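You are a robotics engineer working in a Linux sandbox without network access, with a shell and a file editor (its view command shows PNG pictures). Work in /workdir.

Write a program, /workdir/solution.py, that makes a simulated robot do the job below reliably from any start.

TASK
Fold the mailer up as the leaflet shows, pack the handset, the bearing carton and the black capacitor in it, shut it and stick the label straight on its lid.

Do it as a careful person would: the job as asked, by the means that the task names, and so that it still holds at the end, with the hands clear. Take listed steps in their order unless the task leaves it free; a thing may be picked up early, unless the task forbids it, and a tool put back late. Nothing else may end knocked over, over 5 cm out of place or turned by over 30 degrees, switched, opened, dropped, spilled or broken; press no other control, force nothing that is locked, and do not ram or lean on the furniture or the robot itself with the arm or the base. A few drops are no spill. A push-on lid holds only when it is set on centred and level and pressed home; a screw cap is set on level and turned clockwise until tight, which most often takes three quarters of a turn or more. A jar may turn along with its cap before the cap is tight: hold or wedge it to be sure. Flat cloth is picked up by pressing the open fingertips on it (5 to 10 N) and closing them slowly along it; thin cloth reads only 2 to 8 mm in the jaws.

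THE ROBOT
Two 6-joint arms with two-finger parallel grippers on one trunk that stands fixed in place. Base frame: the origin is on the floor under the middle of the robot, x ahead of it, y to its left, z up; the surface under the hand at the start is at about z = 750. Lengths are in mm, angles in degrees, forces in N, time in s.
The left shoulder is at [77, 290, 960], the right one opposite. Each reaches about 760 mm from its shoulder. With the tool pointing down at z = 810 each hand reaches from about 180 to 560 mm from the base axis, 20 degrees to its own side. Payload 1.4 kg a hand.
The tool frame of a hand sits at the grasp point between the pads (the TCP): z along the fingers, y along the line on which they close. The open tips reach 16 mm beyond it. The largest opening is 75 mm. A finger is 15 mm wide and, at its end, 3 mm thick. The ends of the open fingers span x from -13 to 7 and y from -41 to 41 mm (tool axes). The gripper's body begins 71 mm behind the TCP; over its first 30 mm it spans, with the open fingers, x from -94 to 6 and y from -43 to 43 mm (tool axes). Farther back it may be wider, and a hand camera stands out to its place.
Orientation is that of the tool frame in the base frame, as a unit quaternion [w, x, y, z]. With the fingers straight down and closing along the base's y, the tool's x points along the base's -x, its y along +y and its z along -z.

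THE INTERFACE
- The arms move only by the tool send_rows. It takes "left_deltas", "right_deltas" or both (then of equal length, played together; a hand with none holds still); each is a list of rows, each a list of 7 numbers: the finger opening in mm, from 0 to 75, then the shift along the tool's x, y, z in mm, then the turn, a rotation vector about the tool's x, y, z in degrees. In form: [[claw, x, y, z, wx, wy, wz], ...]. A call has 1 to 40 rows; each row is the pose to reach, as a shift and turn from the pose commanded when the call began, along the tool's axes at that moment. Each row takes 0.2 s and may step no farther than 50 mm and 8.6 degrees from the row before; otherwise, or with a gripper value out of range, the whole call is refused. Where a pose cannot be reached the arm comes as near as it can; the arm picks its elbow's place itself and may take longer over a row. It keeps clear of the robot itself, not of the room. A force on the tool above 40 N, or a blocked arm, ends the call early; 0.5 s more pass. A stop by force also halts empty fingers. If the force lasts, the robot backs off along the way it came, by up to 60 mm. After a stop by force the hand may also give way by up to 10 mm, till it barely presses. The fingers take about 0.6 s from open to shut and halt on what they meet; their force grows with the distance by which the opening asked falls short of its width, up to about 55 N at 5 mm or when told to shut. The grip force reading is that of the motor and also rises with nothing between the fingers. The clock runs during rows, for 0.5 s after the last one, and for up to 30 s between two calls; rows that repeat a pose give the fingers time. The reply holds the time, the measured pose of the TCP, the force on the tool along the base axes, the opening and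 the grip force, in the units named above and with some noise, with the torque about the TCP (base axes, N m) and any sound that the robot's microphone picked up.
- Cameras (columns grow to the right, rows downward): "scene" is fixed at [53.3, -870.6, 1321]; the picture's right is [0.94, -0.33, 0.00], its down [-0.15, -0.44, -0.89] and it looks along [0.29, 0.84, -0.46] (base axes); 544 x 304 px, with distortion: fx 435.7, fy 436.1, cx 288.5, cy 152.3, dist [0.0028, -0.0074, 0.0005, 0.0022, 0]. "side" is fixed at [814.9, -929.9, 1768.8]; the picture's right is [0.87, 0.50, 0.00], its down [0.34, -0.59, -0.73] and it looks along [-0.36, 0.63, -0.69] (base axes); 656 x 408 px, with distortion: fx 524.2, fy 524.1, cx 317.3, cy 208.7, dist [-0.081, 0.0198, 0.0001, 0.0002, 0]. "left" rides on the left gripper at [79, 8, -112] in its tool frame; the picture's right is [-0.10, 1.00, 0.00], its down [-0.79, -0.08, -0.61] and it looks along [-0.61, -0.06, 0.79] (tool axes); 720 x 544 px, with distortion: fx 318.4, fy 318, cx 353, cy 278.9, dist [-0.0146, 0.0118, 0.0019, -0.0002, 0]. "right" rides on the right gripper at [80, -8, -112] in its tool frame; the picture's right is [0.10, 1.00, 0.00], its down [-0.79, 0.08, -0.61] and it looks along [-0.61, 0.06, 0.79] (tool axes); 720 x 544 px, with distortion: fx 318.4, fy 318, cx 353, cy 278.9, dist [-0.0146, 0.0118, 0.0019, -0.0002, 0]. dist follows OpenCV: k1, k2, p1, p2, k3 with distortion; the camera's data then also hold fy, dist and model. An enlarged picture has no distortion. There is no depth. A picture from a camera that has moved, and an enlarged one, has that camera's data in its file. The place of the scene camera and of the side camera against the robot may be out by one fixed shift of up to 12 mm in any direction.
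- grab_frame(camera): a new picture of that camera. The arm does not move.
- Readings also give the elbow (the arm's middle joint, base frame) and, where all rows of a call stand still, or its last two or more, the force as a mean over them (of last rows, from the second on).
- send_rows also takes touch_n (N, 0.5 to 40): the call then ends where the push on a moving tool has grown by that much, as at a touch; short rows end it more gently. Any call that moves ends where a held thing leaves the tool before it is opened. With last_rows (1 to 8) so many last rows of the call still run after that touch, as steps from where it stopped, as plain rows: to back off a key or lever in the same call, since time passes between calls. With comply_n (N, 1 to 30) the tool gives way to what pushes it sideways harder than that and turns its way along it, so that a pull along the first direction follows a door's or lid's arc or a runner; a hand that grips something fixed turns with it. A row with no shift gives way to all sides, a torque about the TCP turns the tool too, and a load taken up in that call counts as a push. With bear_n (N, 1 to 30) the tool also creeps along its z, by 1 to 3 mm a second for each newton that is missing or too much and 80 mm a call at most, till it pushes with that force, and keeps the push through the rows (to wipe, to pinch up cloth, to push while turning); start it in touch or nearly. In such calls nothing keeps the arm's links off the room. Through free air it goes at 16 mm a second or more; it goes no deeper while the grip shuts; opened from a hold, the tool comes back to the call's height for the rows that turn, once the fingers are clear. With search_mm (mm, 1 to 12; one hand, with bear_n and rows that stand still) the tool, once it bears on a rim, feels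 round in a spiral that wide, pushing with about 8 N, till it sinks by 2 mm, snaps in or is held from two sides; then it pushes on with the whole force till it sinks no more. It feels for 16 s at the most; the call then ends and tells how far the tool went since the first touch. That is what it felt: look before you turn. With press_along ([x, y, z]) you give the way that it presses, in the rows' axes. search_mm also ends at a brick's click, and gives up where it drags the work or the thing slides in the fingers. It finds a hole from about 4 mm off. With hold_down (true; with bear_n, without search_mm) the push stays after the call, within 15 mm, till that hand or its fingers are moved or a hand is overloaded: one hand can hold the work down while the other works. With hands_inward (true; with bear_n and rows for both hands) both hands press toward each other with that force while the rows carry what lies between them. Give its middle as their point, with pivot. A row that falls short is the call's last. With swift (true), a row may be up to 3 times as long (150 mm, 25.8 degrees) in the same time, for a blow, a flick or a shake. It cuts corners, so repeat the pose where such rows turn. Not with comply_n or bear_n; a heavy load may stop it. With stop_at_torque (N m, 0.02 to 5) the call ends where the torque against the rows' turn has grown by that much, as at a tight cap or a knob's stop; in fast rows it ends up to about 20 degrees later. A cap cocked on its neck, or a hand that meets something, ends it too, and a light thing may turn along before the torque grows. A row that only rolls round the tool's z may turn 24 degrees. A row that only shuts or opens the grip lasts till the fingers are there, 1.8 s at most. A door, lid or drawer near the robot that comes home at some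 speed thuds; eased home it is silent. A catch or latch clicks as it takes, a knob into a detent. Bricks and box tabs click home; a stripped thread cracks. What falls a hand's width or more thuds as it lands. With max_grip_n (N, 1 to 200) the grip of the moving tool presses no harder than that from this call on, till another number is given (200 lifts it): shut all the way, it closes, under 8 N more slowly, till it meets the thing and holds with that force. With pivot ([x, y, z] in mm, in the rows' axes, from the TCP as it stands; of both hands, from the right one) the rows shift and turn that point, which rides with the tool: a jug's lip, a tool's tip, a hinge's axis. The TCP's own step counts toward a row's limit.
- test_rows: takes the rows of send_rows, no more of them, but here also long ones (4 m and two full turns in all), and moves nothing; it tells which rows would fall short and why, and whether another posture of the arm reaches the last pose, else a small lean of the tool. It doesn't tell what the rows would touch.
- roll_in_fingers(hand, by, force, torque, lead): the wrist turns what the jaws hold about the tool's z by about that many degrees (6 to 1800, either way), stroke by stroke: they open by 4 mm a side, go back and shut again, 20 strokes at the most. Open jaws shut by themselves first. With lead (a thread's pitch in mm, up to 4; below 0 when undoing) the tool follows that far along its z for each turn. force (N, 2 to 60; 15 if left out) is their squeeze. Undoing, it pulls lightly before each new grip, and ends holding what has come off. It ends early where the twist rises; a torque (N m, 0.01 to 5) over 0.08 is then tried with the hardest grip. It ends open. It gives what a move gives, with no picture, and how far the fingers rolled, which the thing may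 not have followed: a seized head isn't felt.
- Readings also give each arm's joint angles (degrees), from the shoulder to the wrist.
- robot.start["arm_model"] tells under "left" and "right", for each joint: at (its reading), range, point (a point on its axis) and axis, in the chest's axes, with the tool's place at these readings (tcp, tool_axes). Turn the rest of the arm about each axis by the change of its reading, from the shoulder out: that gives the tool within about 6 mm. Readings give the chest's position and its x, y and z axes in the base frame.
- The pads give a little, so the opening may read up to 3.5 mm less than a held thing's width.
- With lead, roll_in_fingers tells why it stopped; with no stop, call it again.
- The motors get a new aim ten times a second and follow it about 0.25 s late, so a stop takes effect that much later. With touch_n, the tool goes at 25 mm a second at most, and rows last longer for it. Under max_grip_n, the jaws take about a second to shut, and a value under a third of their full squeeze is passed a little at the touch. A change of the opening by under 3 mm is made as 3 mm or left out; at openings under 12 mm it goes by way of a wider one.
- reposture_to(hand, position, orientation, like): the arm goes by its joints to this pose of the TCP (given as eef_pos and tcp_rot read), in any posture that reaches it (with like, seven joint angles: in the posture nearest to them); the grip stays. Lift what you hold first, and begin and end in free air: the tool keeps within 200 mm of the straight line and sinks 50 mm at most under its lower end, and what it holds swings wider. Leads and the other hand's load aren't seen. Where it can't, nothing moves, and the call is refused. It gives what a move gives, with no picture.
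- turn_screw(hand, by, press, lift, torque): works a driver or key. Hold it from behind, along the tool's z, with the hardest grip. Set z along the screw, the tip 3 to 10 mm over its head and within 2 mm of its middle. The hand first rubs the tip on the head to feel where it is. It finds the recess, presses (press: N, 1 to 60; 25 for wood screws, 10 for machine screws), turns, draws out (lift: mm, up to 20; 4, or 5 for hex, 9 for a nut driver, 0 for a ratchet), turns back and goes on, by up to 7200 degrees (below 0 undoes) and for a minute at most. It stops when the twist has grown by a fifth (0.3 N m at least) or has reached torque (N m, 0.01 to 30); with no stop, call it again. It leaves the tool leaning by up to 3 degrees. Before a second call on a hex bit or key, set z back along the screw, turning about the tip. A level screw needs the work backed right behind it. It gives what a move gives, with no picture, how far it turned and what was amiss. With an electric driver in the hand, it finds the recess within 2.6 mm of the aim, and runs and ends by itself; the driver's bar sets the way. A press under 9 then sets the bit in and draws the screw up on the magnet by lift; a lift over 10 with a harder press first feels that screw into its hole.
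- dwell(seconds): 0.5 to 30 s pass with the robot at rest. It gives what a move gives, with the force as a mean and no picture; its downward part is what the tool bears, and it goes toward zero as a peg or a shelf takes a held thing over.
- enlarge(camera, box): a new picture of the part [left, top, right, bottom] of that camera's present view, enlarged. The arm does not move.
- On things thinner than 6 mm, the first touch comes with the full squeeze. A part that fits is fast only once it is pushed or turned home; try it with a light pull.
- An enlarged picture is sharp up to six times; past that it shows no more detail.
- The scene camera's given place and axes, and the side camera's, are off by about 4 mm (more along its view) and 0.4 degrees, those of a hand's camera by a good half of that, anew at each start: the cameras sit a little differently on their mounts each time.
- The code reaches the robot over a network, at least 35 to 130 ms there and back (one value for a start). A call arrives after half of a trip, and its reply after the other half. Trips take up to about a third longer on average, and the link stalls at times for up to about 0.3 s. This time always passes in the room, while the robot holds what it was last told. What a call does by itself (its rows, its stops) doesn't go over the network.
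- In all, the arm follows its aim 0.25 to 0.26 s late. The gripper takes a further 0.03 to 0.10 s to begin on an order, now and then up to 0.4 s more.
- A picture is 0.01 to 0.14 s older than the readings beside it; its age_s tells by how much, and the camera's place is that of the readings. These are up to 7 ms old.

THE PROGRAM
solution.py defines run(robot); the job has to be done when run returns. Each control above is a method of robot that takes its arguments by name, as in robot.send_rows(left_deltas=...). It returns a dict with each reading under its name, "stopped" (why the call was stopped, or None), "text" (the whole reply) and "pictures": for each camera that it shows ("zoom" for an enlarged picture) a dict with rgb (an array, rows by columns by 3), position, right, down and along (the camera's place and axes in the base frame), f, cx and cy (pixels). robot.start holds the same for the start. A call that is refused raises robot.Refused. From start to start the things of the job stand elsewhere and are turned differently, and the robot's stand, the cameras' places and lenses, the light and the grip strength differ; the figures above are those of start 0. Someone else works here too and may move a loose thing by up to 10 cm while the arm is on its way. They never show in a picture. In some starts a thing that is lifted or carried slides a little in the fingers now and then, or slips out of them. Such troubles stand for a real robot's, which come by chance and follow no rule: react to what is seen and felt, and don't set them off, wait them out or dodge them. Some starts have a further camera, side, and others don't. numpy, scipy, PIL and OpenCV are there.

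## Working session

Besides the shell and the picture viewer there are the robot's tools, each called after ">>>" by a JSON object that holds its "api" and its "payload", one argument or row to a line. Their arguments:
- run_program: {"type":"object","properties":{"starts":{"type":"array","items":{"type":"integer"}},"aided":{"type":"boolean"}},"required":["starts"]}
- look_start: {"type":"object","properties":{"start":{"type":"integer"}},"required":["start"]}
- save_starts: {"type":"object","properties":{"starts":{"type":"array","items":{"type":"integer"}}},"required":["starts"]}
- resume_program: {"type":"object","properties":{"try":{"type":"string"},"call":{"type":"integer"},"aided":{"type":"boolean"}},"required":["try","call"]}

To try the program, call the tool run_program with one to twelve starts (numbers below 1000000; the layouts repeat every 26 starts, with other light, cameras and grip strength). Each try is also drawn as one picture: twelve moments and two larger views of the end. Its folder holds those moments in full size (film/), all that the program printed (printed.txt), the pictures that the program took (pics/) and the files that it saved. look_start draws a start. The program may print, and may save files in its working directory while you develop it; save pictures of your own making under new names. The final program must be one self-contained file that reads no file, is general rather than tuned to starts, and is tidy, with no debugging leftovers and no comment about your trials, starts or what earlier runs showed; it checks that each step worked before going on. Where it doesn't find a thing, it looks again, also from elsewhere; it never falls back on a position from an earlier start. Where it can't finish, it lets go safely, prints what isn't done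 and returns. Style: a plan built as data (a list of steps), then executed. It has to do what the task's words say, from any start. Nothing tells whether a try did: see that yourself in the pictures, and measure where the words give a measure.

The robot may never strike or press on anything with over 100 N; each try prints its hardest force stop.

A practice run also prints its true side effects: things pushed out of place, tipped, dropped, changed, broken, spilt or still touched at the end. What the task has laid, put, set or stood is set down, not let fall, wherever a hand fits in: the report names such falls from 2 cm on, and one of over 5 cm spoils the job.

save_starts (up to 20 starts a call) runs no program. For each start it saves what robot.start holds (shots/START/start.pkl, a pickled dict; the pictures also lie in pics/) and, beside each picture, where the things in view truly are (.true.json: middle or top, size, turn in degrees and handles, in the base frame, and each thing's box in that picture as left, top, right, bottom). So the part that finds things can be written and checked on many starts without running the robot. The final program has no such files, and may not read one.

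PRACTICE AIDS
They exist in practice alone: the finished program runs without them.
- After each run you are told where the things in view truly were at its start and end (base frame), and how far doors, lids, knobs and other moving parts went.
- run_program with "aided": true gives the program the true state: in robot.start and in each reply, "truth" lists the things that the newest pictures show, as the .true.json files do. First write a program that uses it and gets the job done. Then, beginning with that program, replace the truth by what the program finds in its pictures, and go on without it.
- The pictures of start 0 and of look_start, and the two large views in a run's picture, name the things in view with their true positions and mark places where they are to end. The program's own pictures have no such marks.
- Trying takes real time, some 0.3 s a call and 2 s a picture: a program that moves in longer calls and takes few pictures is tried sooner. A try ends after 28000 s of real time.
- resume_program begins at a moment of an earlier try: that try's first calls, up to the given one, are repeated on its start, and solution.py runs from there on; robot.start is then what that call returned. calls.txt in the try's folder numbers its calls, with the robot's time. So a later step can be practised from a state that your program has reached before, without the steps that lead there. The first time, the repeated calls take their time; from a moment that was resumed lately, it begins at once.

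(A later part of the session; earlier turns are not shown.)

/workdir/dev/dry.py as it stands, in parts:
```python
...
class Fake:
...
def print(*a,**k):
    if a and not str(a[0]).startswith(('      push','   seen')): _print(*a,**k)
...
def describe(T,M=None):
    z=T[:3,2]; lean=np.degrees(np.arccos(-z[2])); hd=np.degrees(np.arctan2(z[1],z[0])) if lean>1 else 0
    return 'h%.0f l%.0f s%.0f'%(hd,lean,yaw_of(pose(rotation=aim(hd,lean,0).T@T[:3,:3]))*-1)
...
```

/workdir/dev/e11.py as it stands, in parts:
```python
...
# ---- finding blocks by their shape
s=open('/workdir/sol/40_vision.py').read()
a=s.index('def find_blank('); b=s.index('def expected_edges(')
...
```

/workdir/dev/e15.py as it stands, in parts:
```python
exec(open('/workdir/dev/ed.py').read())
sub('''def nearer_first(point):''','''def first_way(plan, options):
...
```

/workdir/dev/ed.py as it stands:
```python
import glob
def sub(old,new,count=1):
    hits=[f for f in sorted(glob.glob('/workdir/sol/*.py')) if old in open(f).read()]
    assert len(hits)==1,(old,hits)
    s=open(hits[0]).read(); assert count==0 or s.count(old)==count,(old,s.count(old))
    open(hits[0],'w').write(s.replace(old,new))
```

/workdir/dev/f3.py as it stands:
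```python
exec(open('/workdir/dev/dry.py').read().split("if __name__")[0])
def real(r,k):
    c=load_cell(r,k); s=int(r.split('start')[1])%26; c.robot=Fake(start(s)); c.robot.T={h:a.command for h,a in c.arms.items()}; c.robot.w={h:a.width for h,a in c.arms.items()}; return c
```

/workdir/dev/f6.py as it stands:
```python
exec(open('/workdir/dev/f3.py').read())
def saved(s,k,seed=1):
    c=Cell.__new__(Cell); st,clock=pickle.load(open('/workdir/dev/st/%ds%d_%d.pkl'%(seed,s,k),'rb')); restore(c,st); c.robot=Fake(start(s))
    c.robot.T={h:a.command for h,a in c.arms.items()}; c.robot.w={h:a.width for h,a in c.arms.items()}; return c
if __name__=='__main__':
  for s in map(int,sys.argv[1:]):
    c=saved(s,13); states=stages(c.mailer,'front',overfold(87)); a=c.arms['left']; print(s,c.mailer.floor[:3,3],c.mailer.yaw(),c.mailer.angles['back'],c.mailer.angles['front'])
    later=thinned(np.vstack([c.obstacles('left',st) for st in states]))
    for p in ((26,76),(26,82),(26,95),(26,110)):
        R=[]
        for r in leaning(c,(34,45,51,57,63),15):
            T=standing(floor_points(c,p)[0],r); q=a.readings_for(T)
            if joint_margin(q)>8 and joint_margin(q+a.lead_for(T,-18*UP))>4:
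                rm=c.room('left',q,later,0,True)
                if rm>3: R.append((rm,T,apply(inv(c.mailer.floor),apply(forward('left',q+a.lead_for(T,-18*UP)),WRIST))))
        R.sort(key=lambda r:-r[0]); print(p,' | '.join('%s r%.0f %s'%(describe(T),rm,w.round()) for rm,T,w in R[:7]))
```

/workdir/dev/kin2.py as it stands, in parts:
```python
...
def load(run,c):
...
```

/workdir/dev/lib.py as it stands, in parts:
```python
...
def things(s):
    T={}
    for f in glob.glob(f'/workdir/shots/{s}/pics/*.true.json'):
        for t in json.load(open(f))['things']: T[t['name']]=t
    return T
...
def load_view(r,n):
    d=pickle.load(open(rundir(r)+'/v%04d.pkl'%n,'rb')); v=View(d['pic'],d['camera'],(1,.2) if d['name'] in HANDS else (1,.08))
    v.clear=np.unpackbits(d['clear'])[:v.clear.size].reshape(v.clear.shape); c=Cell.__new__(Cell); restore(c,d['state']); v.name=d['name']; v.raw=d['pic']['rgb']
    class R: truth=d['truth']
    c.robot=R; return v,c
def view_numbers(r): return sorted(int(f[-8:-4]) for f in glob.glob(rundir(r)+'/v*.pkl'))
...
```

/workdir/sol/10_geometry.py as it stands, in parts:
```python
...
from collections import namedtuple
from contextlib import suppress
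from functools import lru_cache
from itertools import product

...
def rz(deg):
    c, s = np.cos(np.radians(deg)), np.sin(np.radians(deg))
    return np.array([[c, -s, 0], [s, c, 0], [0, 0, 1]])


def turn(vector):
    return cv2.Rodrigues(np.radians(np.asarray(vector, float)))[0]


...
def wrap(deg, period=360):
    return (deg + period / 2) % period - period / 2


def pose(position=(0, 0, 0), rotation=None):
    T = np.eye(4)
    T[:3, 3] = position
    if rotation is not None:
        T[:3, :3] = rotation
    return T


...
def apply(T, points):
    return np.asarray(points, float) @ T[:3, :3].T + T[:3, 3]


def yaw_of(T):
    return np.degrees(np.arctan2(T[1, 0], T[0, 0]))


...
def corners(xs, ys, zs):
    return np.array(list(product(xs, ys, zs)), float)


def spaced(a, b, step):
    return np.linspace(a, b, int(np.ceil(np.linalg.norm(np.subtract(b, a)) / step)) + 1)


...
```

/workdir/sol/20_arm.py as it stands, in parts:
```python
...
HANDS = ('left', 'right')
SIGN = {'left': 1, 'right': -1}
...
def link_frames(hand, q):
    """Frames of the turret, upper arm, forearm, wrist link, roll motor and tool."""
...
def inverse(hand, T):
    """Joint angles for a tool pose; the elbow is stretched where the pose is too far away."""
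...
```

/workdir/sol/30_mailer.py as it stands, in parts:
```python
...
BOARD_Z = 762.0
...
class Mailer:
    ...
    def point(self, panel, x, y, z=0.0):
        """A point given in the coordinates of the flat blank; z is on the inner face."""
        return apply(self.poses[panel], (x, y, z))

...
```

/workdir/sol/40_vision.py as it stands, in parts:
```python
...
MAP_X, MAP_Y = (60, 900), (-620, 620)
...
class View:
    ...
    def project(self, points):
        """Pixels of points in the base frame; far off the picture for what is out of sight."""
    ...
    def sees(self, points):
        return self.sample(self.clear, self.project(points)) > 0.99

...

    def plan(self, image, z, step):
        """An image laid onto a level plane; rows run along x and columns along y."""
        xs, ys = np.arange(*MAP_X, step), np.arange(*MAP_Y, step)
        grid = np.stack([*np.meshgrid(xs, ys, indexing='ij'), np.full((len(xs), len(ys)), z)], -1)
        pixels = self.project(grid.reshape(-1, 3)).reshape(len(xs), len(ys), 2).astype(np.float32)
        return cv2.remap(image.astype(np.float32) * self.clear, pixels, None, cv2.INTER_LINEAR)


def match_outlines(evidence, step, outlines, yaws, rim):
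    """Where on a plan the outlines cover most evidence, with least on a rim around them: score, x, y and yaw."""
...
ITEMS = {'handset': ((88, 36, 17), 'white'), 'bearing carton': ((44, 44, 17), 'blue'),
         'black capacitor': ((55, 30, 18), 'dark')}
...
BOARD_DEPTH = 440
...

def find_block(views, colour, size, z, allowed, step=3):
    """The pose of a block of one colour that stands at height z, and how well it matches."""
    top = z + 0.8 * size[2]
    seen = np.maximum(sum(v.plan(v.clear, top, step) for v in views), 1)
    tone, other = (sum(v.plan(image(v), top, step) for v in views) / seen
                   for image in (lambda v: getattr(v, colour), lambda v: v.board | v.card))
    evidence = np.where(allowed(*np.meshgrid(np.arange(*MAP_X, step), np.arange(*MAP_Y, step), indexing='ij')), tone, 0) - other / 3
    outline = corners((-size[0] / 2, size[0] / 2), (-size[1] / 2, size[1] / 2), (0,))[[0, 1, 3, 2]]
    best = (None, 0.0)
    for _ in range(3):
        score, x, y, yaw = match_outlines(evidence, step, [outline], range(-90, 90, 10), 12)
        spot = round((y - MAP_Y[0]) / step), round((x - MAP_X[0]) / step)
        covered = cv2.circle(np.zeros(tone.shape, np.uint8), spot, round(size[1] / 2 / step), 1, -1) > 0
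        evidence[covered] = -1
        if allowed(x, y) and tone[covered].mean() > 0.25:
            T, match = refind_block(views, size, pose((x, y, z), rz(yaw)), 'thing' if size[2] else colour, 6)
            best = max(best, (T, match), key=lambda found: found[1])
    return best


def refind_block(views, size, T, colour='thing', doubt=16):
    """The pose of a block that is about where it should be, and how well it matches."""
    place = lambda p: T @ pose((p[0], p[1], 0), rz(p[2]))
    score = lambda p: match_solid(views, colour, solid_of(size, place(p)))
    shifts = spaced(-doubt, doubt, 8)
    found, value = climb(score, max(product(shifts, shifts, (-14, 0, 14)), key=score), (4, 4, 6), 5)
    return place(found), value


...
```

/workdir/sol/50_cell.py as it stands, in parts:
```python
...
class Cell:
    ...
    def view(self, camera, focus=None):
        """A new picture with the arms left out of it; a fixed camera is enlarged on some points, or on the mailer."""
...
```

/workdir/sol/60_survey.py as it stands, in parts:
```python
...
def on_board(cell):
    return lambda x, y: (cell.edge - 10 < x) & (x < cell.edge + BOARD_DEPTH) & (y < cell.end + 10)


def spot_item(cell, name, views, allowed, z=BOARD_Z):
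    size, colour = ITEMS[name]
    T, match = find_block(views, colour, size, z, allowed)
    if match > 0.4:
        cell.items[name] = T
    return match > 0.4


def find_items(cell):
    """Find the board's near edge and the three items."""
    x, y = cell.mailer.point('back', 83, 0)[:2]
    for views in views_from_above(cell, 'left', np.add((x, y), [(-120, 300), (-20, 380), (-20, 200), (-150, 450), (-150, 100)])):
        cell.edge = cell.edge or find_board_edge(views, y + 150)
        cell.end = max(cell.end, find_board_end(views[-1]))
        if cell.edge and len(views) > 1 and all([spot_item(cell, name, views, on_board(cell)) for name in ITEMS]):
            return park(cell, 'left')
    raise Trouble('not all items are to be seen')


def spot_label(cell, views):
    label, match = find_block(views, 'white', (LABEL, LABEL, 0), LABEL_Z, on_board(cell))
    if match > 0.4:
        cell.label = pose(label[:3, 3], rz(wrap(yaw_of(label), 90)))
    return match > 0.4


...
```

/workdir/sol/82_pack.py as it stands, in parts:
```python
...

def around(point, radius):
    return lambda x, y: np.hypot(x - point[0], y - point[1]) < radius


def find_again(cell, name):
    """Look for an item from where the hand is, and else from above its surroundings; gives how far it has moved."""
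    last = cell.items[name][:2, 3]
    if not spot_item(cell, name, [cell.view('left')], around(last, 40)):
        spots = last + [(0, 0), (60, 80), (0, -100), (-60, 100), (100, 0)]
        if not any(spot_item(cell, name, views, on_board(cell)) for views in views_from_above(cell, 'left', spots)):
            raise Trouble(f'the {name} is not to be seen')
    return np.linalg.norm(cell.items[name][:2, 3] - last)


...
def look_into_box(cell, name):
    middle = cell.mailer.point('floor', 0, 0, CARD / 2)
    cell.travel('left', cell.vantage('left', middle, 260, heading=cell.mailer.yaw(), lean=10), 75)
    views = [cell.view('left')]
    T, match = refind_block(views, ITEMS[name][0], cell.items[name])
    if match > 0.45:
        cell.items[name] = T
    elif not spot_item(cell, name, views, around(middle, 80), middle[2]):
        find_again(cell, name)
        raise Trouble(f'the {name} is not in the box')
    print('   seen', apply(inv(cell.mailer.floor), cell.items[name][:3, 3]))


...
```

View /workdir/dev/m.png

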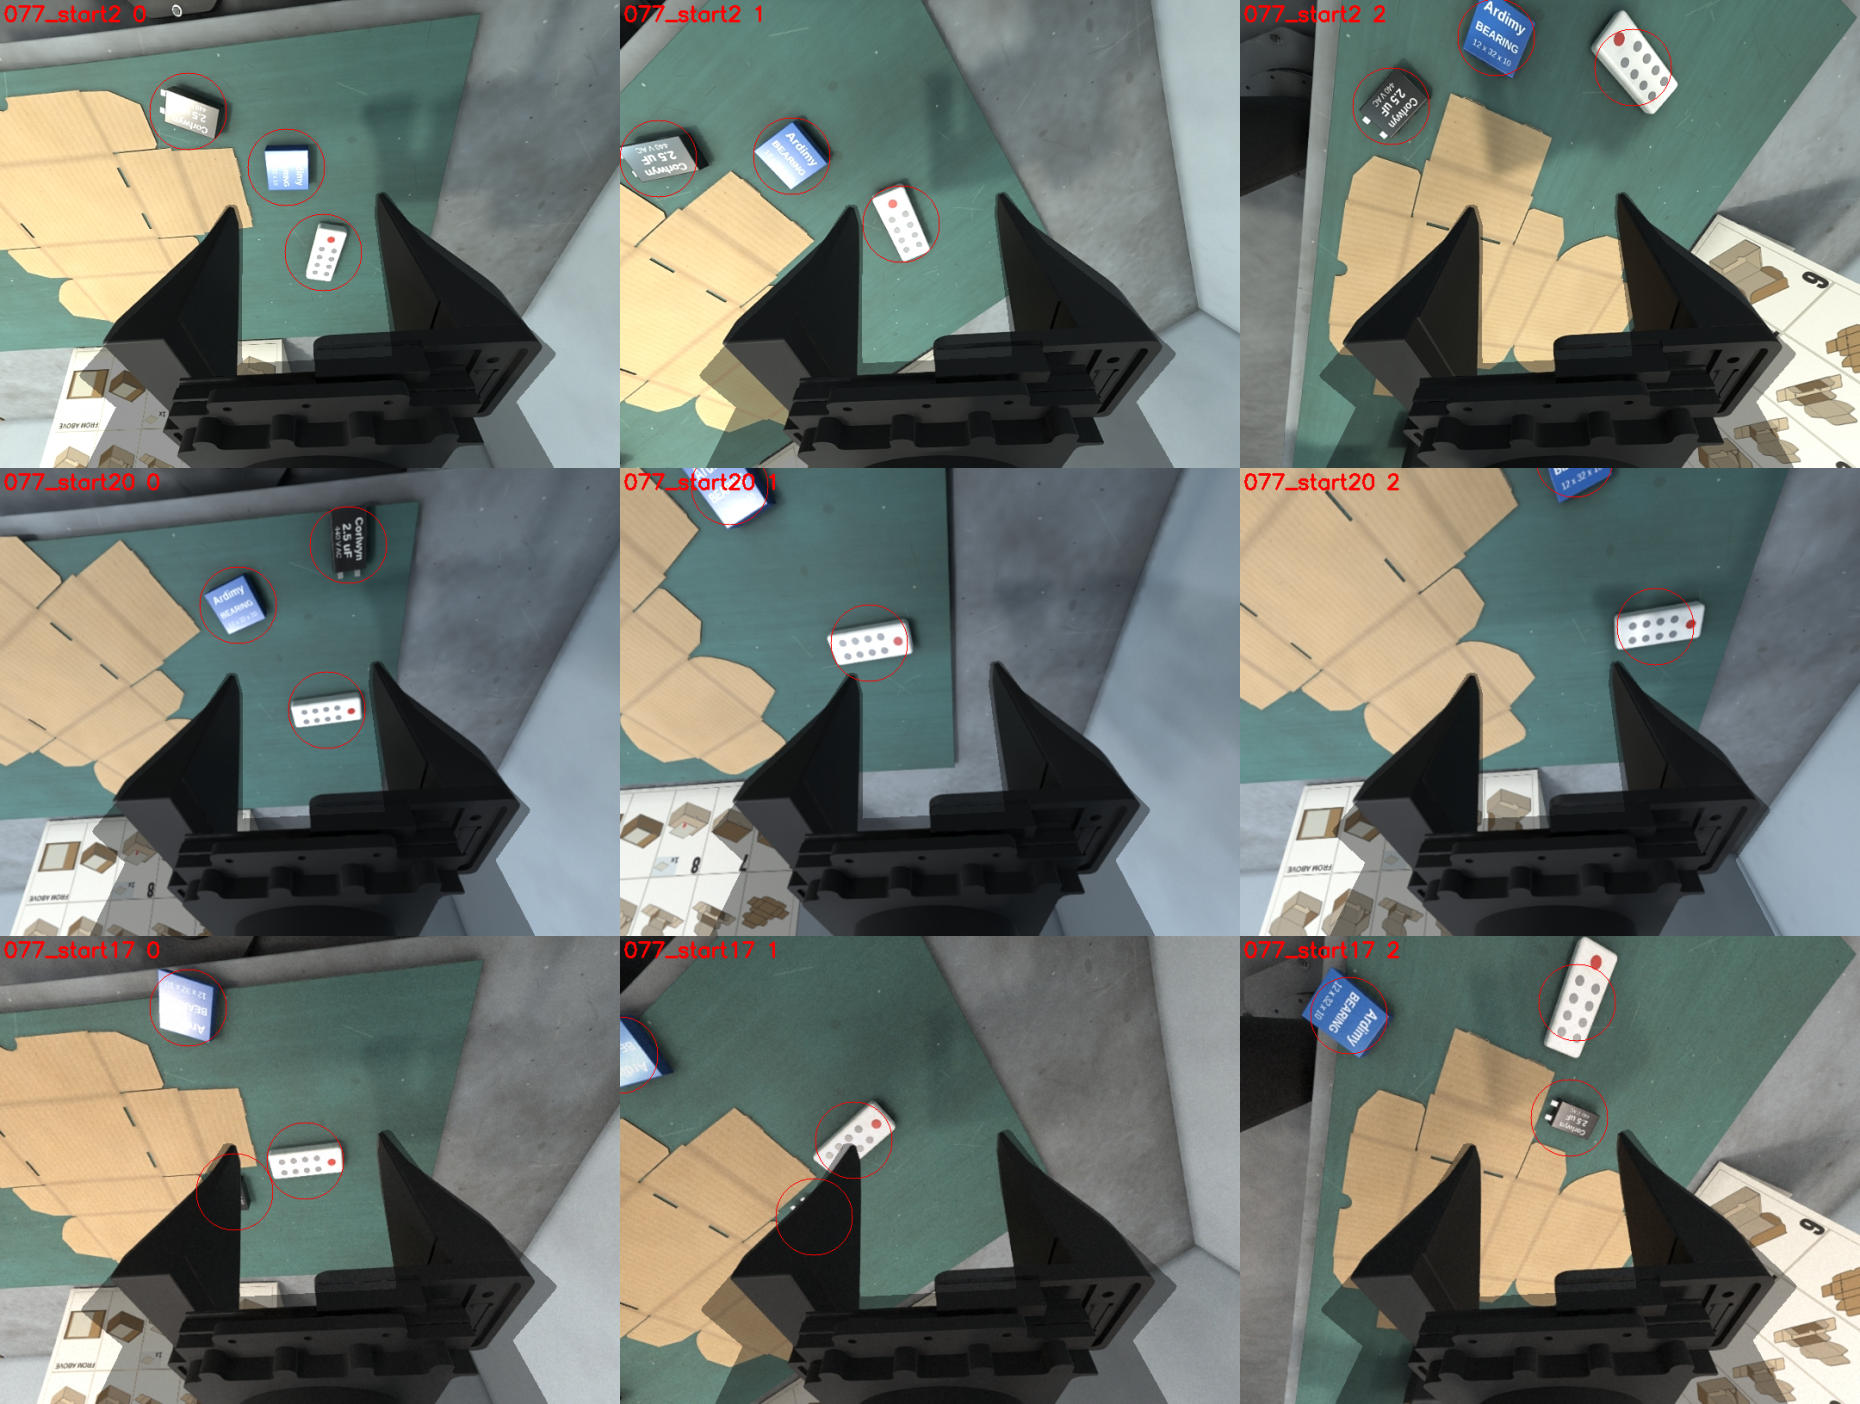

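```bash
cd /workdir && cat > dev/e16.py <<'E'
exec(open('/workdir/dev/ed.py').read())
s=open('/workdir/sol/40_vision.py').read()
a,b=s.index('def find_block('),s.index('def refind_block(')
s=s[:a]+'''def find_block(views, colour, size, z, allowed, least_colour=0.15, step=3):
    """The pose of a block that stands at height z, and how well its outline matches; glare may hide most of its colour."""
    kind = 'thing' if size[2] else colour
    plans = lambda name: np.array([view.plan(getattr(view, name), z + 0.8 * size[2], step) for view in views])
    share = lambda name: plans(name).sum(0) / np.maximum(plans('clear').sum(0), 1)
    tone = plans(colour).max(0)
    grid = np.meshgrid(np.arange(*MAP_X, step), np.arange(*MAP_Y, step), indexing='ij')
    evidence = np.where(allowed(*grid), (tone + share(kind)) / 2, 0) - (share('board') + share('card')) / 3
    outline = corners((-size[0] / 2, size[0] / 2), (-size[1] / 2, size[1] / 2), (0,))[[0, 1, 3, 2]]
    found = [(0.0, None, 0.0)]
    for _ in range(4):
        score, x, y, yaw = match_outlines(evidence, step, [outline], range(-90, 90, 10), 12)
        covered = np.hypot(grid[0] - x, grid[1] - y) < size[1] / 2
        evidence[covered] = -1
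        if score > 0 and allowed(x, y) and tone[covered].mean() >= least_colour:
            T, match = refind_block(views, size, pose((x, y, z), rz(yaw)), kind, 6)
            found.append((match + tone[covered].mean() / 2, T, match))
    return max(found, key=lambda entry: entry[0])[1:]


'''+s[b:]
open('/workdir/sol/40_vision.py','w').write(s)
sub('''    def plan(self, image, z, step):''','''    def within(self, outline):
        """The part of this view that lies inside a polygon."""
        part = copy(self)
        points = np.vstack([spaced(a, b, 20) for a, b in zip(outline, np.roll(outline, -1, 0))])
        part.clear = self.clear & cv2.fillPoly(np.zeros_like(self.clear), [self.project(points).round().astype(np.int32)], 1)
        return part

    def plan(self, image, z, step):''')
sub("from contextlib import suppress\n","from contextlib import suppress\nfrom copy import copy\n")
sub('''def spot_item(cell, name, views, allowed, z=BOARD_Z):
    size, colour = ITEMS[name]
    T, match = find_block(views, colour, size, z, allowed)
    if match > 0.4:
''','''def spot_item(cell, name, views, near=None, radius=40, z=BOARD_Z):
    """Look for an item near a point, where its outline is enough to tell it, or else anywhere on the board."""
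    size, colour = ITEMS[name]
    board = corners((cell.edge + 4, cell.edge + BOARD_DEPTH - 6), (cell.end - 650, cell.end - 4), (BOARD_Z,))[[0, 1, 3, 2]]
    away = lambda point, x, y: np.hypot(x - point[0], y - point[1])

    def allowed(x, y):
        free = np.all([away(T[:2, 3], x, y) > 24 for other, T in cell.items.items() if other != name], axis=0)
        return free & (on_board(cell)(x, y) if near is None else away(near, x, y) < radius + size[0] / 2)

    T, match = find_block([view.within(board) for view in views], colour, size, z, allowed, 0.15 * (near is None))
    if match > 0.4:
''')
sub("all([spot_item(cell, name, views, on_board(cell)) for name in ITEMS])","all([spot_item(cell, name, views) for name in ITEMS])")
sub('''def around(point, radius):
    return lambda x, y: np.hypot(x - point[0], y - point[1]) < radius


''','')
sub("[cell.view('left')], around(last, 40)):","[cell.view('left')], last, 15):")
sub("any(spot_item(cell, name, views, on_board(cell)) for views","any(spot_item(cell, name, views) for views")
sub("spot_item(cell, name, views, around(middle, 80), middle[2])","spot_item(cell, name, views, middle, 60, middle[2])")
sub("near=None, radius=40, z","near=None, radius=0, z")
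E
python3 dev/e16.py; cat > dev/f5.py <<'E'
# regression: item finding on the survey views of earlier runs
exec(open('/workdir/dev/lib.py').read())
_fb=find_block; LAST=[0]
def find_block(*a):
    r=_fb(*a); LAST[0]=r; return r
for d in sorted(glob.glob('/workdir/runs/%s_start*'%sys.argv[1])):
    r=os.path.basename(d)
    if not os.path.exists(d+'/ck02.pkl'): continue
    n0=pickle.load(open(d+'/ck02.pkl','rb'))['n']; n1=pickle.load(open(d+'/ck03.pkl','rb'))['n'] if os.path.exists(d+'/ck03.pkl') else 70
    V=[load_view(r,n) for n in view_numbers(r) if n0<n<=n1]; c=V[-1][1]; T=things(int(r.split('start')[1])%26); W=c.to_world
    c.edge=c.edge or 242; out=[]; t=time.time(); c.items={}
    L=[v for v,_ in V if v.name=='left'][:5]
    for vs in ([L[:1],L[:2]] if len(L)<3 else [L[:1],L[:2],L[:3]]):
      for n,(size,col) in ITEMS.items():
        spot_item(c,n,vs); P,m=LAST[0]; true=apply(W,T[n]['centre'])
        seen=sum(int(v.sees(true[None])[0]) for v in vs)
        out.append('%s(%d) -'%(n[:1],seen) if P is None else '%s(%d) %.2f %.0f %.0f'%(n[:2],seen,m,np.linalg.norm(P[:2,3]-true[:2]),wrap(yaw_of(P)-T[n]['yaw'],90)))
      out.append('|')
    R=[v for v,_ in V if v.name=='right']
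    if R:
        spot_label(c,R); P,m=LAST[0]; out.append('label %.2f %.0f %.0f'%(m,np.linalg.norm(P[:2,3]-apply(W,T['label']['centre'])[:2]),wrap(yaw_of(P),90)))
    print(r,*out,'%.0fs'%(time.time()-t),flush=True)
E
OMP_NUM_THREADS=1 python3 dev/f5.py '07[67]'; cat dev/dryA.txt dev/dryB.txt | cut -c1-250
```

```text
076_start12 ha(1) 0.79 4 -1 be(1) 0.44 4 -1 bl(1) 0.48 5 9 | ha(2) 0.66 4 -1 be(1) 0.44 4 -1 bl(1) 0.48 5 9 | ha(3) 0.64 2 -0 be(1) 0.25 11 -41 bl(1) 0.48 5 9 | label 0.86 5 0 9s
076_start2 ha(1) 0.79 2 -0 b(1) - b(1) - | ha(2) 0.75 4 0 be(2) 0.77 2 0 bl(2) 0.27 19 1 | ha(3) 0.75 4 0 be(3) 0.73 2 -1 bl(3) 0.56 3 1 | label 0.80 1 0 6s
076_start22 ha(1) 0.36 148 26 be(1) 0.81 2 0 bl(1) 0.69 4 1 | ha(2) 0.84 1 0 be(2) 0.78 2 0 bl(2) 0.73 4 -0 | label 0.78 2 0 8s
076_start3 ha(1) 0.72 1 -1 be(1) 0.83 1 1 bl(1) 0.61 6 2 | ha(2) 0.67 1 -0 be(1) 0.83 1 1 bl(2) 0.50 5 -1 | ha(3) 0.69 1 -0 be(1) 0.72 0 1 bl(3) 0.52 5 -2 | label 0.83 2 0 9s
077_start0 ha(1) 0.87 1 0 be(1) 0.84 1 0 bl(1) 0.64 9 -1 | ha(1) 0.83 1 0 be(2) 0.75 1 -0 bl(2) 0.55 2 2 | label 0.83 1 0 8s
077_start1 ha(1) 0.78 1 -1 be(1) 0.67 2 -2 bl(1) 0.81 1 -2 | ha(2) 0.76 1 -1 be(2) 0.62 3 -0 bl(2) 0.74 2 -1 | label 0.89 1 0 8s
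077_start11 ha(1) 0.65 2 -1 be(1) 0.63 5 -0 bl(1) 0.52 2 5 | ha(2) 0.59 1 -6 be(2) 0.66 2 -1 bl(2) 0.77 3 -1 | label 0.88 1 -0 7s
077_start12 ha(1) 0.81 3 -1 be(1) 0.34 7 -12 bl(1) 0.52 7 -1 | ha(2) 0.64 2 0 be(1) 0.34 7 -12 bl(1) 0.52 7 -1 | ha(3) 0.65 2 0 be(1) 0.26 9 34 bl(1) 0.52 7 -1 | label 0.83 5 0 11s
077_start17 ha(1) 0.80 0 0 b(1) - b(0) - | ha(2) 0.84 0 -2 be(1) 0.83 1 -2 b(0) - | ha(3) 0.83 1 -0 be(2) 0.82 1 -2 bl(1) 0.67 3 -0 | label 0.80 1 -0 6s
077_start2 ha(1) 0.78 4 0 be(1) 0.91 2 -1 b(1) - | ha(2) 0.78 4 0 be(2) 0.80 2 -1 bl(2) 0.09 34 5 | ha(3) 0.77 3 0 be(3) 0.77 2 -1 bl(3) 0.60 2 1 | label 0.82 1 0 11s
077_start20 ha(1) 0.82 1 -0 be(1) 0.76 1 -2 bl(1) 0.38 399 -4 | ha(2) 0.79 1 -0 be(2) 0.69 3 -2 bl(1) 0.40 3 -7 | ha(3) 0.80 1 -0 be(2) 0.68 2 -1 bl(1) 0.40 3 -7 | 8s
077_start22 ha(1) 0.78 1 -1 be(1) 0.81 2 -1 bl(1) 0.67 5 -4 | ha(2) 0.85 2 -1 be(2) 0.75 2 -1 bl(2) 0.72 5 -1 | label 0.76 2 0 4s
077_start23 ha(1) 0.86 1 -1 be(1) 0.77 1 1 bl(1) 0.71 2 -3 | ha(2) 0.76 1 -1 be(1) 0.77 1 1 bl(2) 0.66 1 -1 | label 0.91 1 0 8s
077_start3 ha(1) 0.69 2 1 be(1) 0.82 0 0 bl(1) 0.60 5 -0 | ha(2) 0.66 2 -0 be(1) 0.82 0 0 bl(2) 0.51 3 -0 | ha(3) 0.74 1 -0 be(1) 0.76 1 0 bl(3) 0.53 2 -1 | label 0.86 0 0 11s
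077_start5 ha(1) 0.66 1 -0 be(1) 0.64 4 -1 bl(1) 0.79 1 -1 | ha(1) 0.66 1 -0 be(1) 0.64 4 -1 bl(2) 0.75 1 -0 | label 0.81 1 0 7s
077_start7 ha(1) 0.64 3 -2 be(1) 0.88 2 0 bl(1) 0.62 3 -0 | ha(2) 0.55 1 -4 be(2) 0.80 2 1 bl(1) 0.62 3 -0 | label 0.71 2 0 8s
    aside handset False [257. 289.] [410. 250.] 90
0 ok t804 cpu 51 refusals 0 [422.9 -45.3 762.8] 0
2 FAILED 20 roll_side falls short: row 2 (other arm) ['roll_side', 'insist', 'glide', 'drive'] [435.6  47.5] -6
4 FAILED 20 roll_side falls short: row 22 (other arm) ['roll_side', 'seat_tabs', 'insist', 'glide', 'drive'] [418.1  -0.2] 2
6 FAILED 30 shift_box falls short: row 9 (other arm) ['shift_box', 'carry', 'glide', 'drive'] [425.5 135.2] 0
8 FAILED 20 roll_side falls short: row 3 (other arm) ['roll_side', 'glide', 'drive'] [421.4  -4.5] 2
10 FAILED 53 stick_label falls short: row 5 (other arm) ['stick_label', 'press_spots', 'glide', 'drive'] [425.5 -49.1] -4
12 ok t853 cpu 47 refusals 0 [427.6 -45.1 762.8] 2
14 FAILED 20 roll_side falls short: row 4 (other arm) ['roll_side', 'glide', 'drive'] [430.6  -6.4] 3
16 ok t795 cpu 62 refusals 1 [423.8  19.9 762.8] 1
18 FAILED 28 roll_side falls short: row 23 (other arm) ['roll_side', 'seat_tabs', 'insist', 'glide', 'drive'] [429.3  81. ] 0
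20 FAILED 20 roll_side the left hand has no room for its work ['roll_side', 'roll_poses', 'choose', 'choose'] [423.  -56.7] -7
1 FAILED 20 roll_side falls short: row 4 (other arm) ['roll_side', 'glide', 'drive'] [434.5  -9. ] 2
    aside black capacitor False [239. 320.] [455. 295.] 90
3 ok t811 cpu 77 refusals 0 [433.1  -0.4 762.8] -2
5 ok t759 cpu 38 refusals 0 [434.2 -30.8 762.8] 0
7 FAILED 20 roll_side falls short: row 2 (other arm) ['roll_side', 'let_go', 'glide', 'drive'] [436.2 -40. ] 5
9 FAILED 18 fold_ear falls short: row 5 (other arm) ['fold_ear', 'fold_over', 'sweep', 'push_through', 'glide', 'drive'] [426.1  -1.5] -1
11 FAILED 20 roll_side falls short: row 1 (other arm) ['roll_side', 'glide', 'drive'] [424.7  47. ] 1
13 FAILED 20 roll_side falls short: row 2 (other arm) ['roll_side', 'insist', 'glide', 'drive'] [420.8   1.8] -3
15 FAILED 20 roll_side the left hand has no room for its work ['roll_side', 'roll_poses', 'choose', 'choose'] [425.7   1.1] 4
17 FAILED 20 roll_side falls short: row 2 (other arm) ['roll_side', 'insist', 'glide', 'drive'] [439.7  -0.8] 1
19 ok t813 cpu 62 refusals 0 [427.5 -26.8 762.8] 2
21 FAILED 20 roll_side the left hand has no room for its work ['roll_side', 'roll_poses', 'choose', 'choose'] [424.2   5.9] 2
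23 ok t825 cpu 52 refusals 0 [426.1  -4.1 762.8] -1
```

```bash
cd /workdir && cat dev/dry_rest.txt | grep -v aside | tail -4 | cut -c1-200; cat > dev/f10.py <<'E'
exec(open('/workdir/dev/f6.py').read().split("if __name__")[0])
import inspect
def pair(P,w):
    C=[]
    for h in HANDS:
        F=list(link_frames(h,inverse(h,P[h]))); sg=SIGN[h]; M=np.diag([1,sg,1,1.]); A=np.array([f@M for f in F+[F[5]@pose((0,sg*w[h]/2,0)),F[5]@pose((0,-sg*w[h]/2,0))]])
        C.append(np.einsum('sij,sj->si',A[_L,:3],np.c_[_X[:,:3],np.ones(len(_X))]))
    D=np.linalg.norm(C[0][:,None]-C[1],axis=2)-_X[:,3][:,None]-_X[:,3]; i,j=np.unravel_index(D.argmin(),D.shape); return D.min(),i,j
LOG=[]
def test_rows(s,**k):
    st=inspect.stack()
    if st[1].function=='drive':
        n=len(next(iter(k.values()))); G=[]
        for i in range(n):
            P={h:s.T[h]@pose(k[h+'_deltas'][i][1:4],turn(k[h+'_deltas'][i][4:7])) if h+'_deltas' in k else s.T[h] for h in HANDS}
            w={h:k[h+'_deltas'][i][0] if h+'_deltas' in k else s.w[h] for h in HANDS}
            G.append((*pair(P,w),P,w))
        g=min(G,key=lambda g:g[0]); f=[f for f in st[2:] if f.function not in ('glide','insist','travel','push_through','grip','settle')][0]
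        LOG.append((g[0],'%s:%d'%(f.function,f.lineno),g[1],g[2],g[3],g[4]))
    return {'text':'every row'}
Fake.test_rows=test_rows
if __name__=='__main__':
  k0,k1=map(int,sys.argv[1:3]); ALL=[]
  for s in map(int,sys.argv[3:]):
    LOG.clear(); VERBOSE=False; c=dry(s,k0,k1); ALL+=[l for l in LOG if l[0]<12]
    for l in sorted(LOG,key=lambda l:l[0])[:4]: print('    g%.0f %s L%d:%s R%d:%s | %s | %s'%(l[0],l[1],_L[l[2]],_X[l[2],:3].round(),_L[l[3]],_X[l[3],:3].round(),describe(l[4]['left']),describe(l[4]['right'])))
  pickle.dump(ALL,open('/workdir/dev/close_%s.pkl'%sys.argv[3],'wb'))
E
export SEED=1 OMP_NUM_THREADS=1; (python3 dev/f10.py 14 20 2 4 8 14 > dev/d0.txt & python3 dev/f10.py 14 20 1 7 9 13 > dev/d1.txt; wait); cat dev/d0.txt dev/d1.txt | cut -c1-200; cat exp/q.py; grep -h -c "falls short\|fall short" runs/07[67]_start*/detail.txt | tr '\n' ' '
```

```text
19 ok t813 cpu 62 refusals 0 [427.5 -26.8 762.8] 2
21 FAILED 20 roll_side the left hand has no room for its work ['roll_side', 'roll_poses', 'choose', 'choose'] [424.2   5.9] 2
23 ok t825 cpu 52 refusals 0 [426.1  -4.1 762.8] -1
25 ok t792 cpu 47 refusals 0 [425.4  -0.1 762.8] 0
2 ok t310 cpu 10 refusals 0 [427.1  52.9 762.8] 2
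    g-10 let_go:131 L3:[  96.  -17. -100.] R3:[ 91. -15. -53.] | h-1 l37 s4 | h81 l25 s10
    g-10 roll_side:532 L3:[ 55.   0. -85.] R3:[  96.  -17. -100.] | h-0 l35 s2 | h83 l24 s8
    g-8 seat_tabs:476 L5:[ -7. -57. -67.] R6:[-62.  26. -31.] | h-1 l36 s3 | h81 l25 s10
    g-7 roll_side:531 L5:[ -7. -57. -67.] R5:[-95.  46. -66.] | h-0 l35 s2 | h95 l18 s-5
4 ok t287 cpu 9 refusals 0 [446.2  13.7 762.8] 2
    g2 roll_side:532 L3:[  96.  -17. -100.] R3:[  96.  -17. -100.] | h1 l33 s-0 | h90 l32 s2
    g5 seat_tabs:476 L3:[  96.  -17. -100.] R3:[  96.  -17. -100.] | h1 l33 s0 | h90 l32 s2
    g7 seat_tabs:478 L3:[  96.  -17. -100.] R5:[-95.  46. -66.] | h6 l26 s-6 | h90 l32 s2
    g9 let_go:131 L5:[-60. -50. -79.] R5:[-95.  46. -66.] | h-0 l35 s2 | h90 l32 s2
8 ok t336 cpu 9 refusals 0 [429.2  -0.3 762.8] 1
    g-1 roll_side:532 L3:[  96.  -17. -100.] R3:[  96.  -17. -100.] | h1 l35 s2 | h87 l30 s-1
    g2 seat_tabs:476 L3:[  96.  -17. -100.] R3:[  96.  -17. -100.] | h1 l35 s2 | h85 l32 s2
    g4 seat_tabs:478 L3:[  96.  -17. -100.] R5:[-95.  46. -66.] | h6 l28 s-4 | h85 l32 s2
    g5 sweep:247 L3:[  96.  -17. -100.] R3:[ 91. -15. -53.] | h1 l46 s4 | h96 l25 s-11
14 ok t298 cpu 8 refusals 0 [426.1  -7.3 762.8] 5
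    g-7 seat_tabs:478 L3:[  96.  -17. -100.] R5:[-95.  46. -66.] | h11 l29 s-5 | h88 l32 s2
    g-3 roll_side:531 L3:[  96.  -17. -100.] R3:[ 91. -15. -53.] | h6 l35 s1 | h99 l25 s-11
    g-1 seat_tabs:480 L3:[  96.  -17. -100.] R5:[-95.  46. -66.] | h9 l30 s-3 | h88 l32 s2
    g1 roll_side:532 L3:[  96.  -17. -100.] R3:[ 91. -15. -53.] | h6 l35 s1 | h97 l26 s-8
1 ok t299 cpu 10 refusals 0 [430.2  -7.9 762.8] 4
    g-3 roll_side:532 L5:[-60. -50. -79.] R5:[-95.  46. -66.] | h6 l35 s-3 | h99 l29 s-4
    g1 seat_tabs:476 L5:[-60. -50. -79.] R5:[-95.  46. -66.] | h5 l36 s-1 | h97 l30 s-2
    g4 seat_tabs:478 L3:[  96.  -17. -100.] R5:[-95.  46. -66.] | h11 l29 s-10 | h97 l30 s-2
    g5 let_go:131 L5:[-60. -50. -79.] R5:[-95.  46. -66.] | h4 l37 s-1 | h97 l30 s-2
7 FAILED 20 roll_side the left hand has no room for its work ['roll_side', 'roll_poses', 'choose', 'choose'] [421.8 -48.5] -1
    g12 sweep:247 L7:[-62. -26. -31.] R5:[-95.  46. -66.] | h-92 l46 s33 | h97 l21 s-12
    g19 sweep:254 L7:[-62. -26. -31.] R5:[-95.  46. -66.] | h-92 l46 s33 | h97 l21 s-12
    g24 sweep:247 L7:[-62. -26. -31.] R5:[-95.  46. -66.] | h-92 l46 s28 | h97 l21 s-12
    g36 sweep:246 L5:[-95. -46. -66.] R5:[-95. -46. -66.] | h-62 l31 s-27 | h97 l21 s-12
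9 ok t292 cpu 9 refusals 0 [423.8   7.3 762.8] -2
    g-15 roll_side:532 L3:[  96.  -17. -100.] R3:[ 91. -15. -53.] | h0 l37 s-8 | h95 l20 s-4
    g-12 roll_side:531 L3:[  96.  -17. -100.] R3:[ 91. -15. -53.] | h0 l37 s-8 | h99 l19 s-8
    g-7 seat_tabs:476 L3:[  96.  -17. -100.] R3:[ 55.   0. -85.] | h-0 l37 s-7 | h84 l25 s8
    g-5 let_go:131 L7:[-62. -26. -31.] R5:[-95.  46. -66.] | h-1 l39 s-5 | h84 l25 s8
13 FAILED 20 roll_side the left hand has no room for its work ['roll_side', 'roll_poses', 'choose', 'choose'] [427.1  -5.1] 0
    g10 sweep:247 L7:[-62. -26. -31.] R5:[-95.  46. -66.] | h-92 l46 s30 | h100 l19 s-10
    g11 sweep:254 L7:[-62. -26. -31.] R5:[-95.  46. -66.] | h-91 l46 s31 | h100 l19 s-10
    g23 sweep:247 L7:[-62. -26. -31.] R5:[-95.  46. -66.] | h-91 l46 s3 | h100 l19 s-10
    g32 sweep:247 L7:[-62. -26. -31.] R5:[-95.  46. -66.] | h-91 l46 s3 | h100 l19 s-10
def run(robot):
    import pickle
    cell=Cell(robot); A=cell.arms
    for tag,T,w,k in pickle.load(open('/workdir/dev/q.pkl','rb')):
        (key,rows),=k.items(); h=key[:-7]; o=OTHER[h]
        park_=lambda k:at((330,400*SIGN[k],980),aim(0,0,0))
        P=[T[h]@pose(d[1:4],turn(d[4:7])) for d in rows]
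        R={h+'_deltas':[A[h].row_to(X,w[h]) for X in [park_(h),park_(h),raised(T[h],60),T[h]]+P],o+'_deltas':[A[o].row_to(X,w[o]) for X in [park_(o),raised(T[o],80)]+[T[o]]*(2+len(P))]}
        print(tag,len(P),robot.test_rows(**R)['text'][:900])
0 0 0 2 0 2 0 0 6 2 0 4 
```

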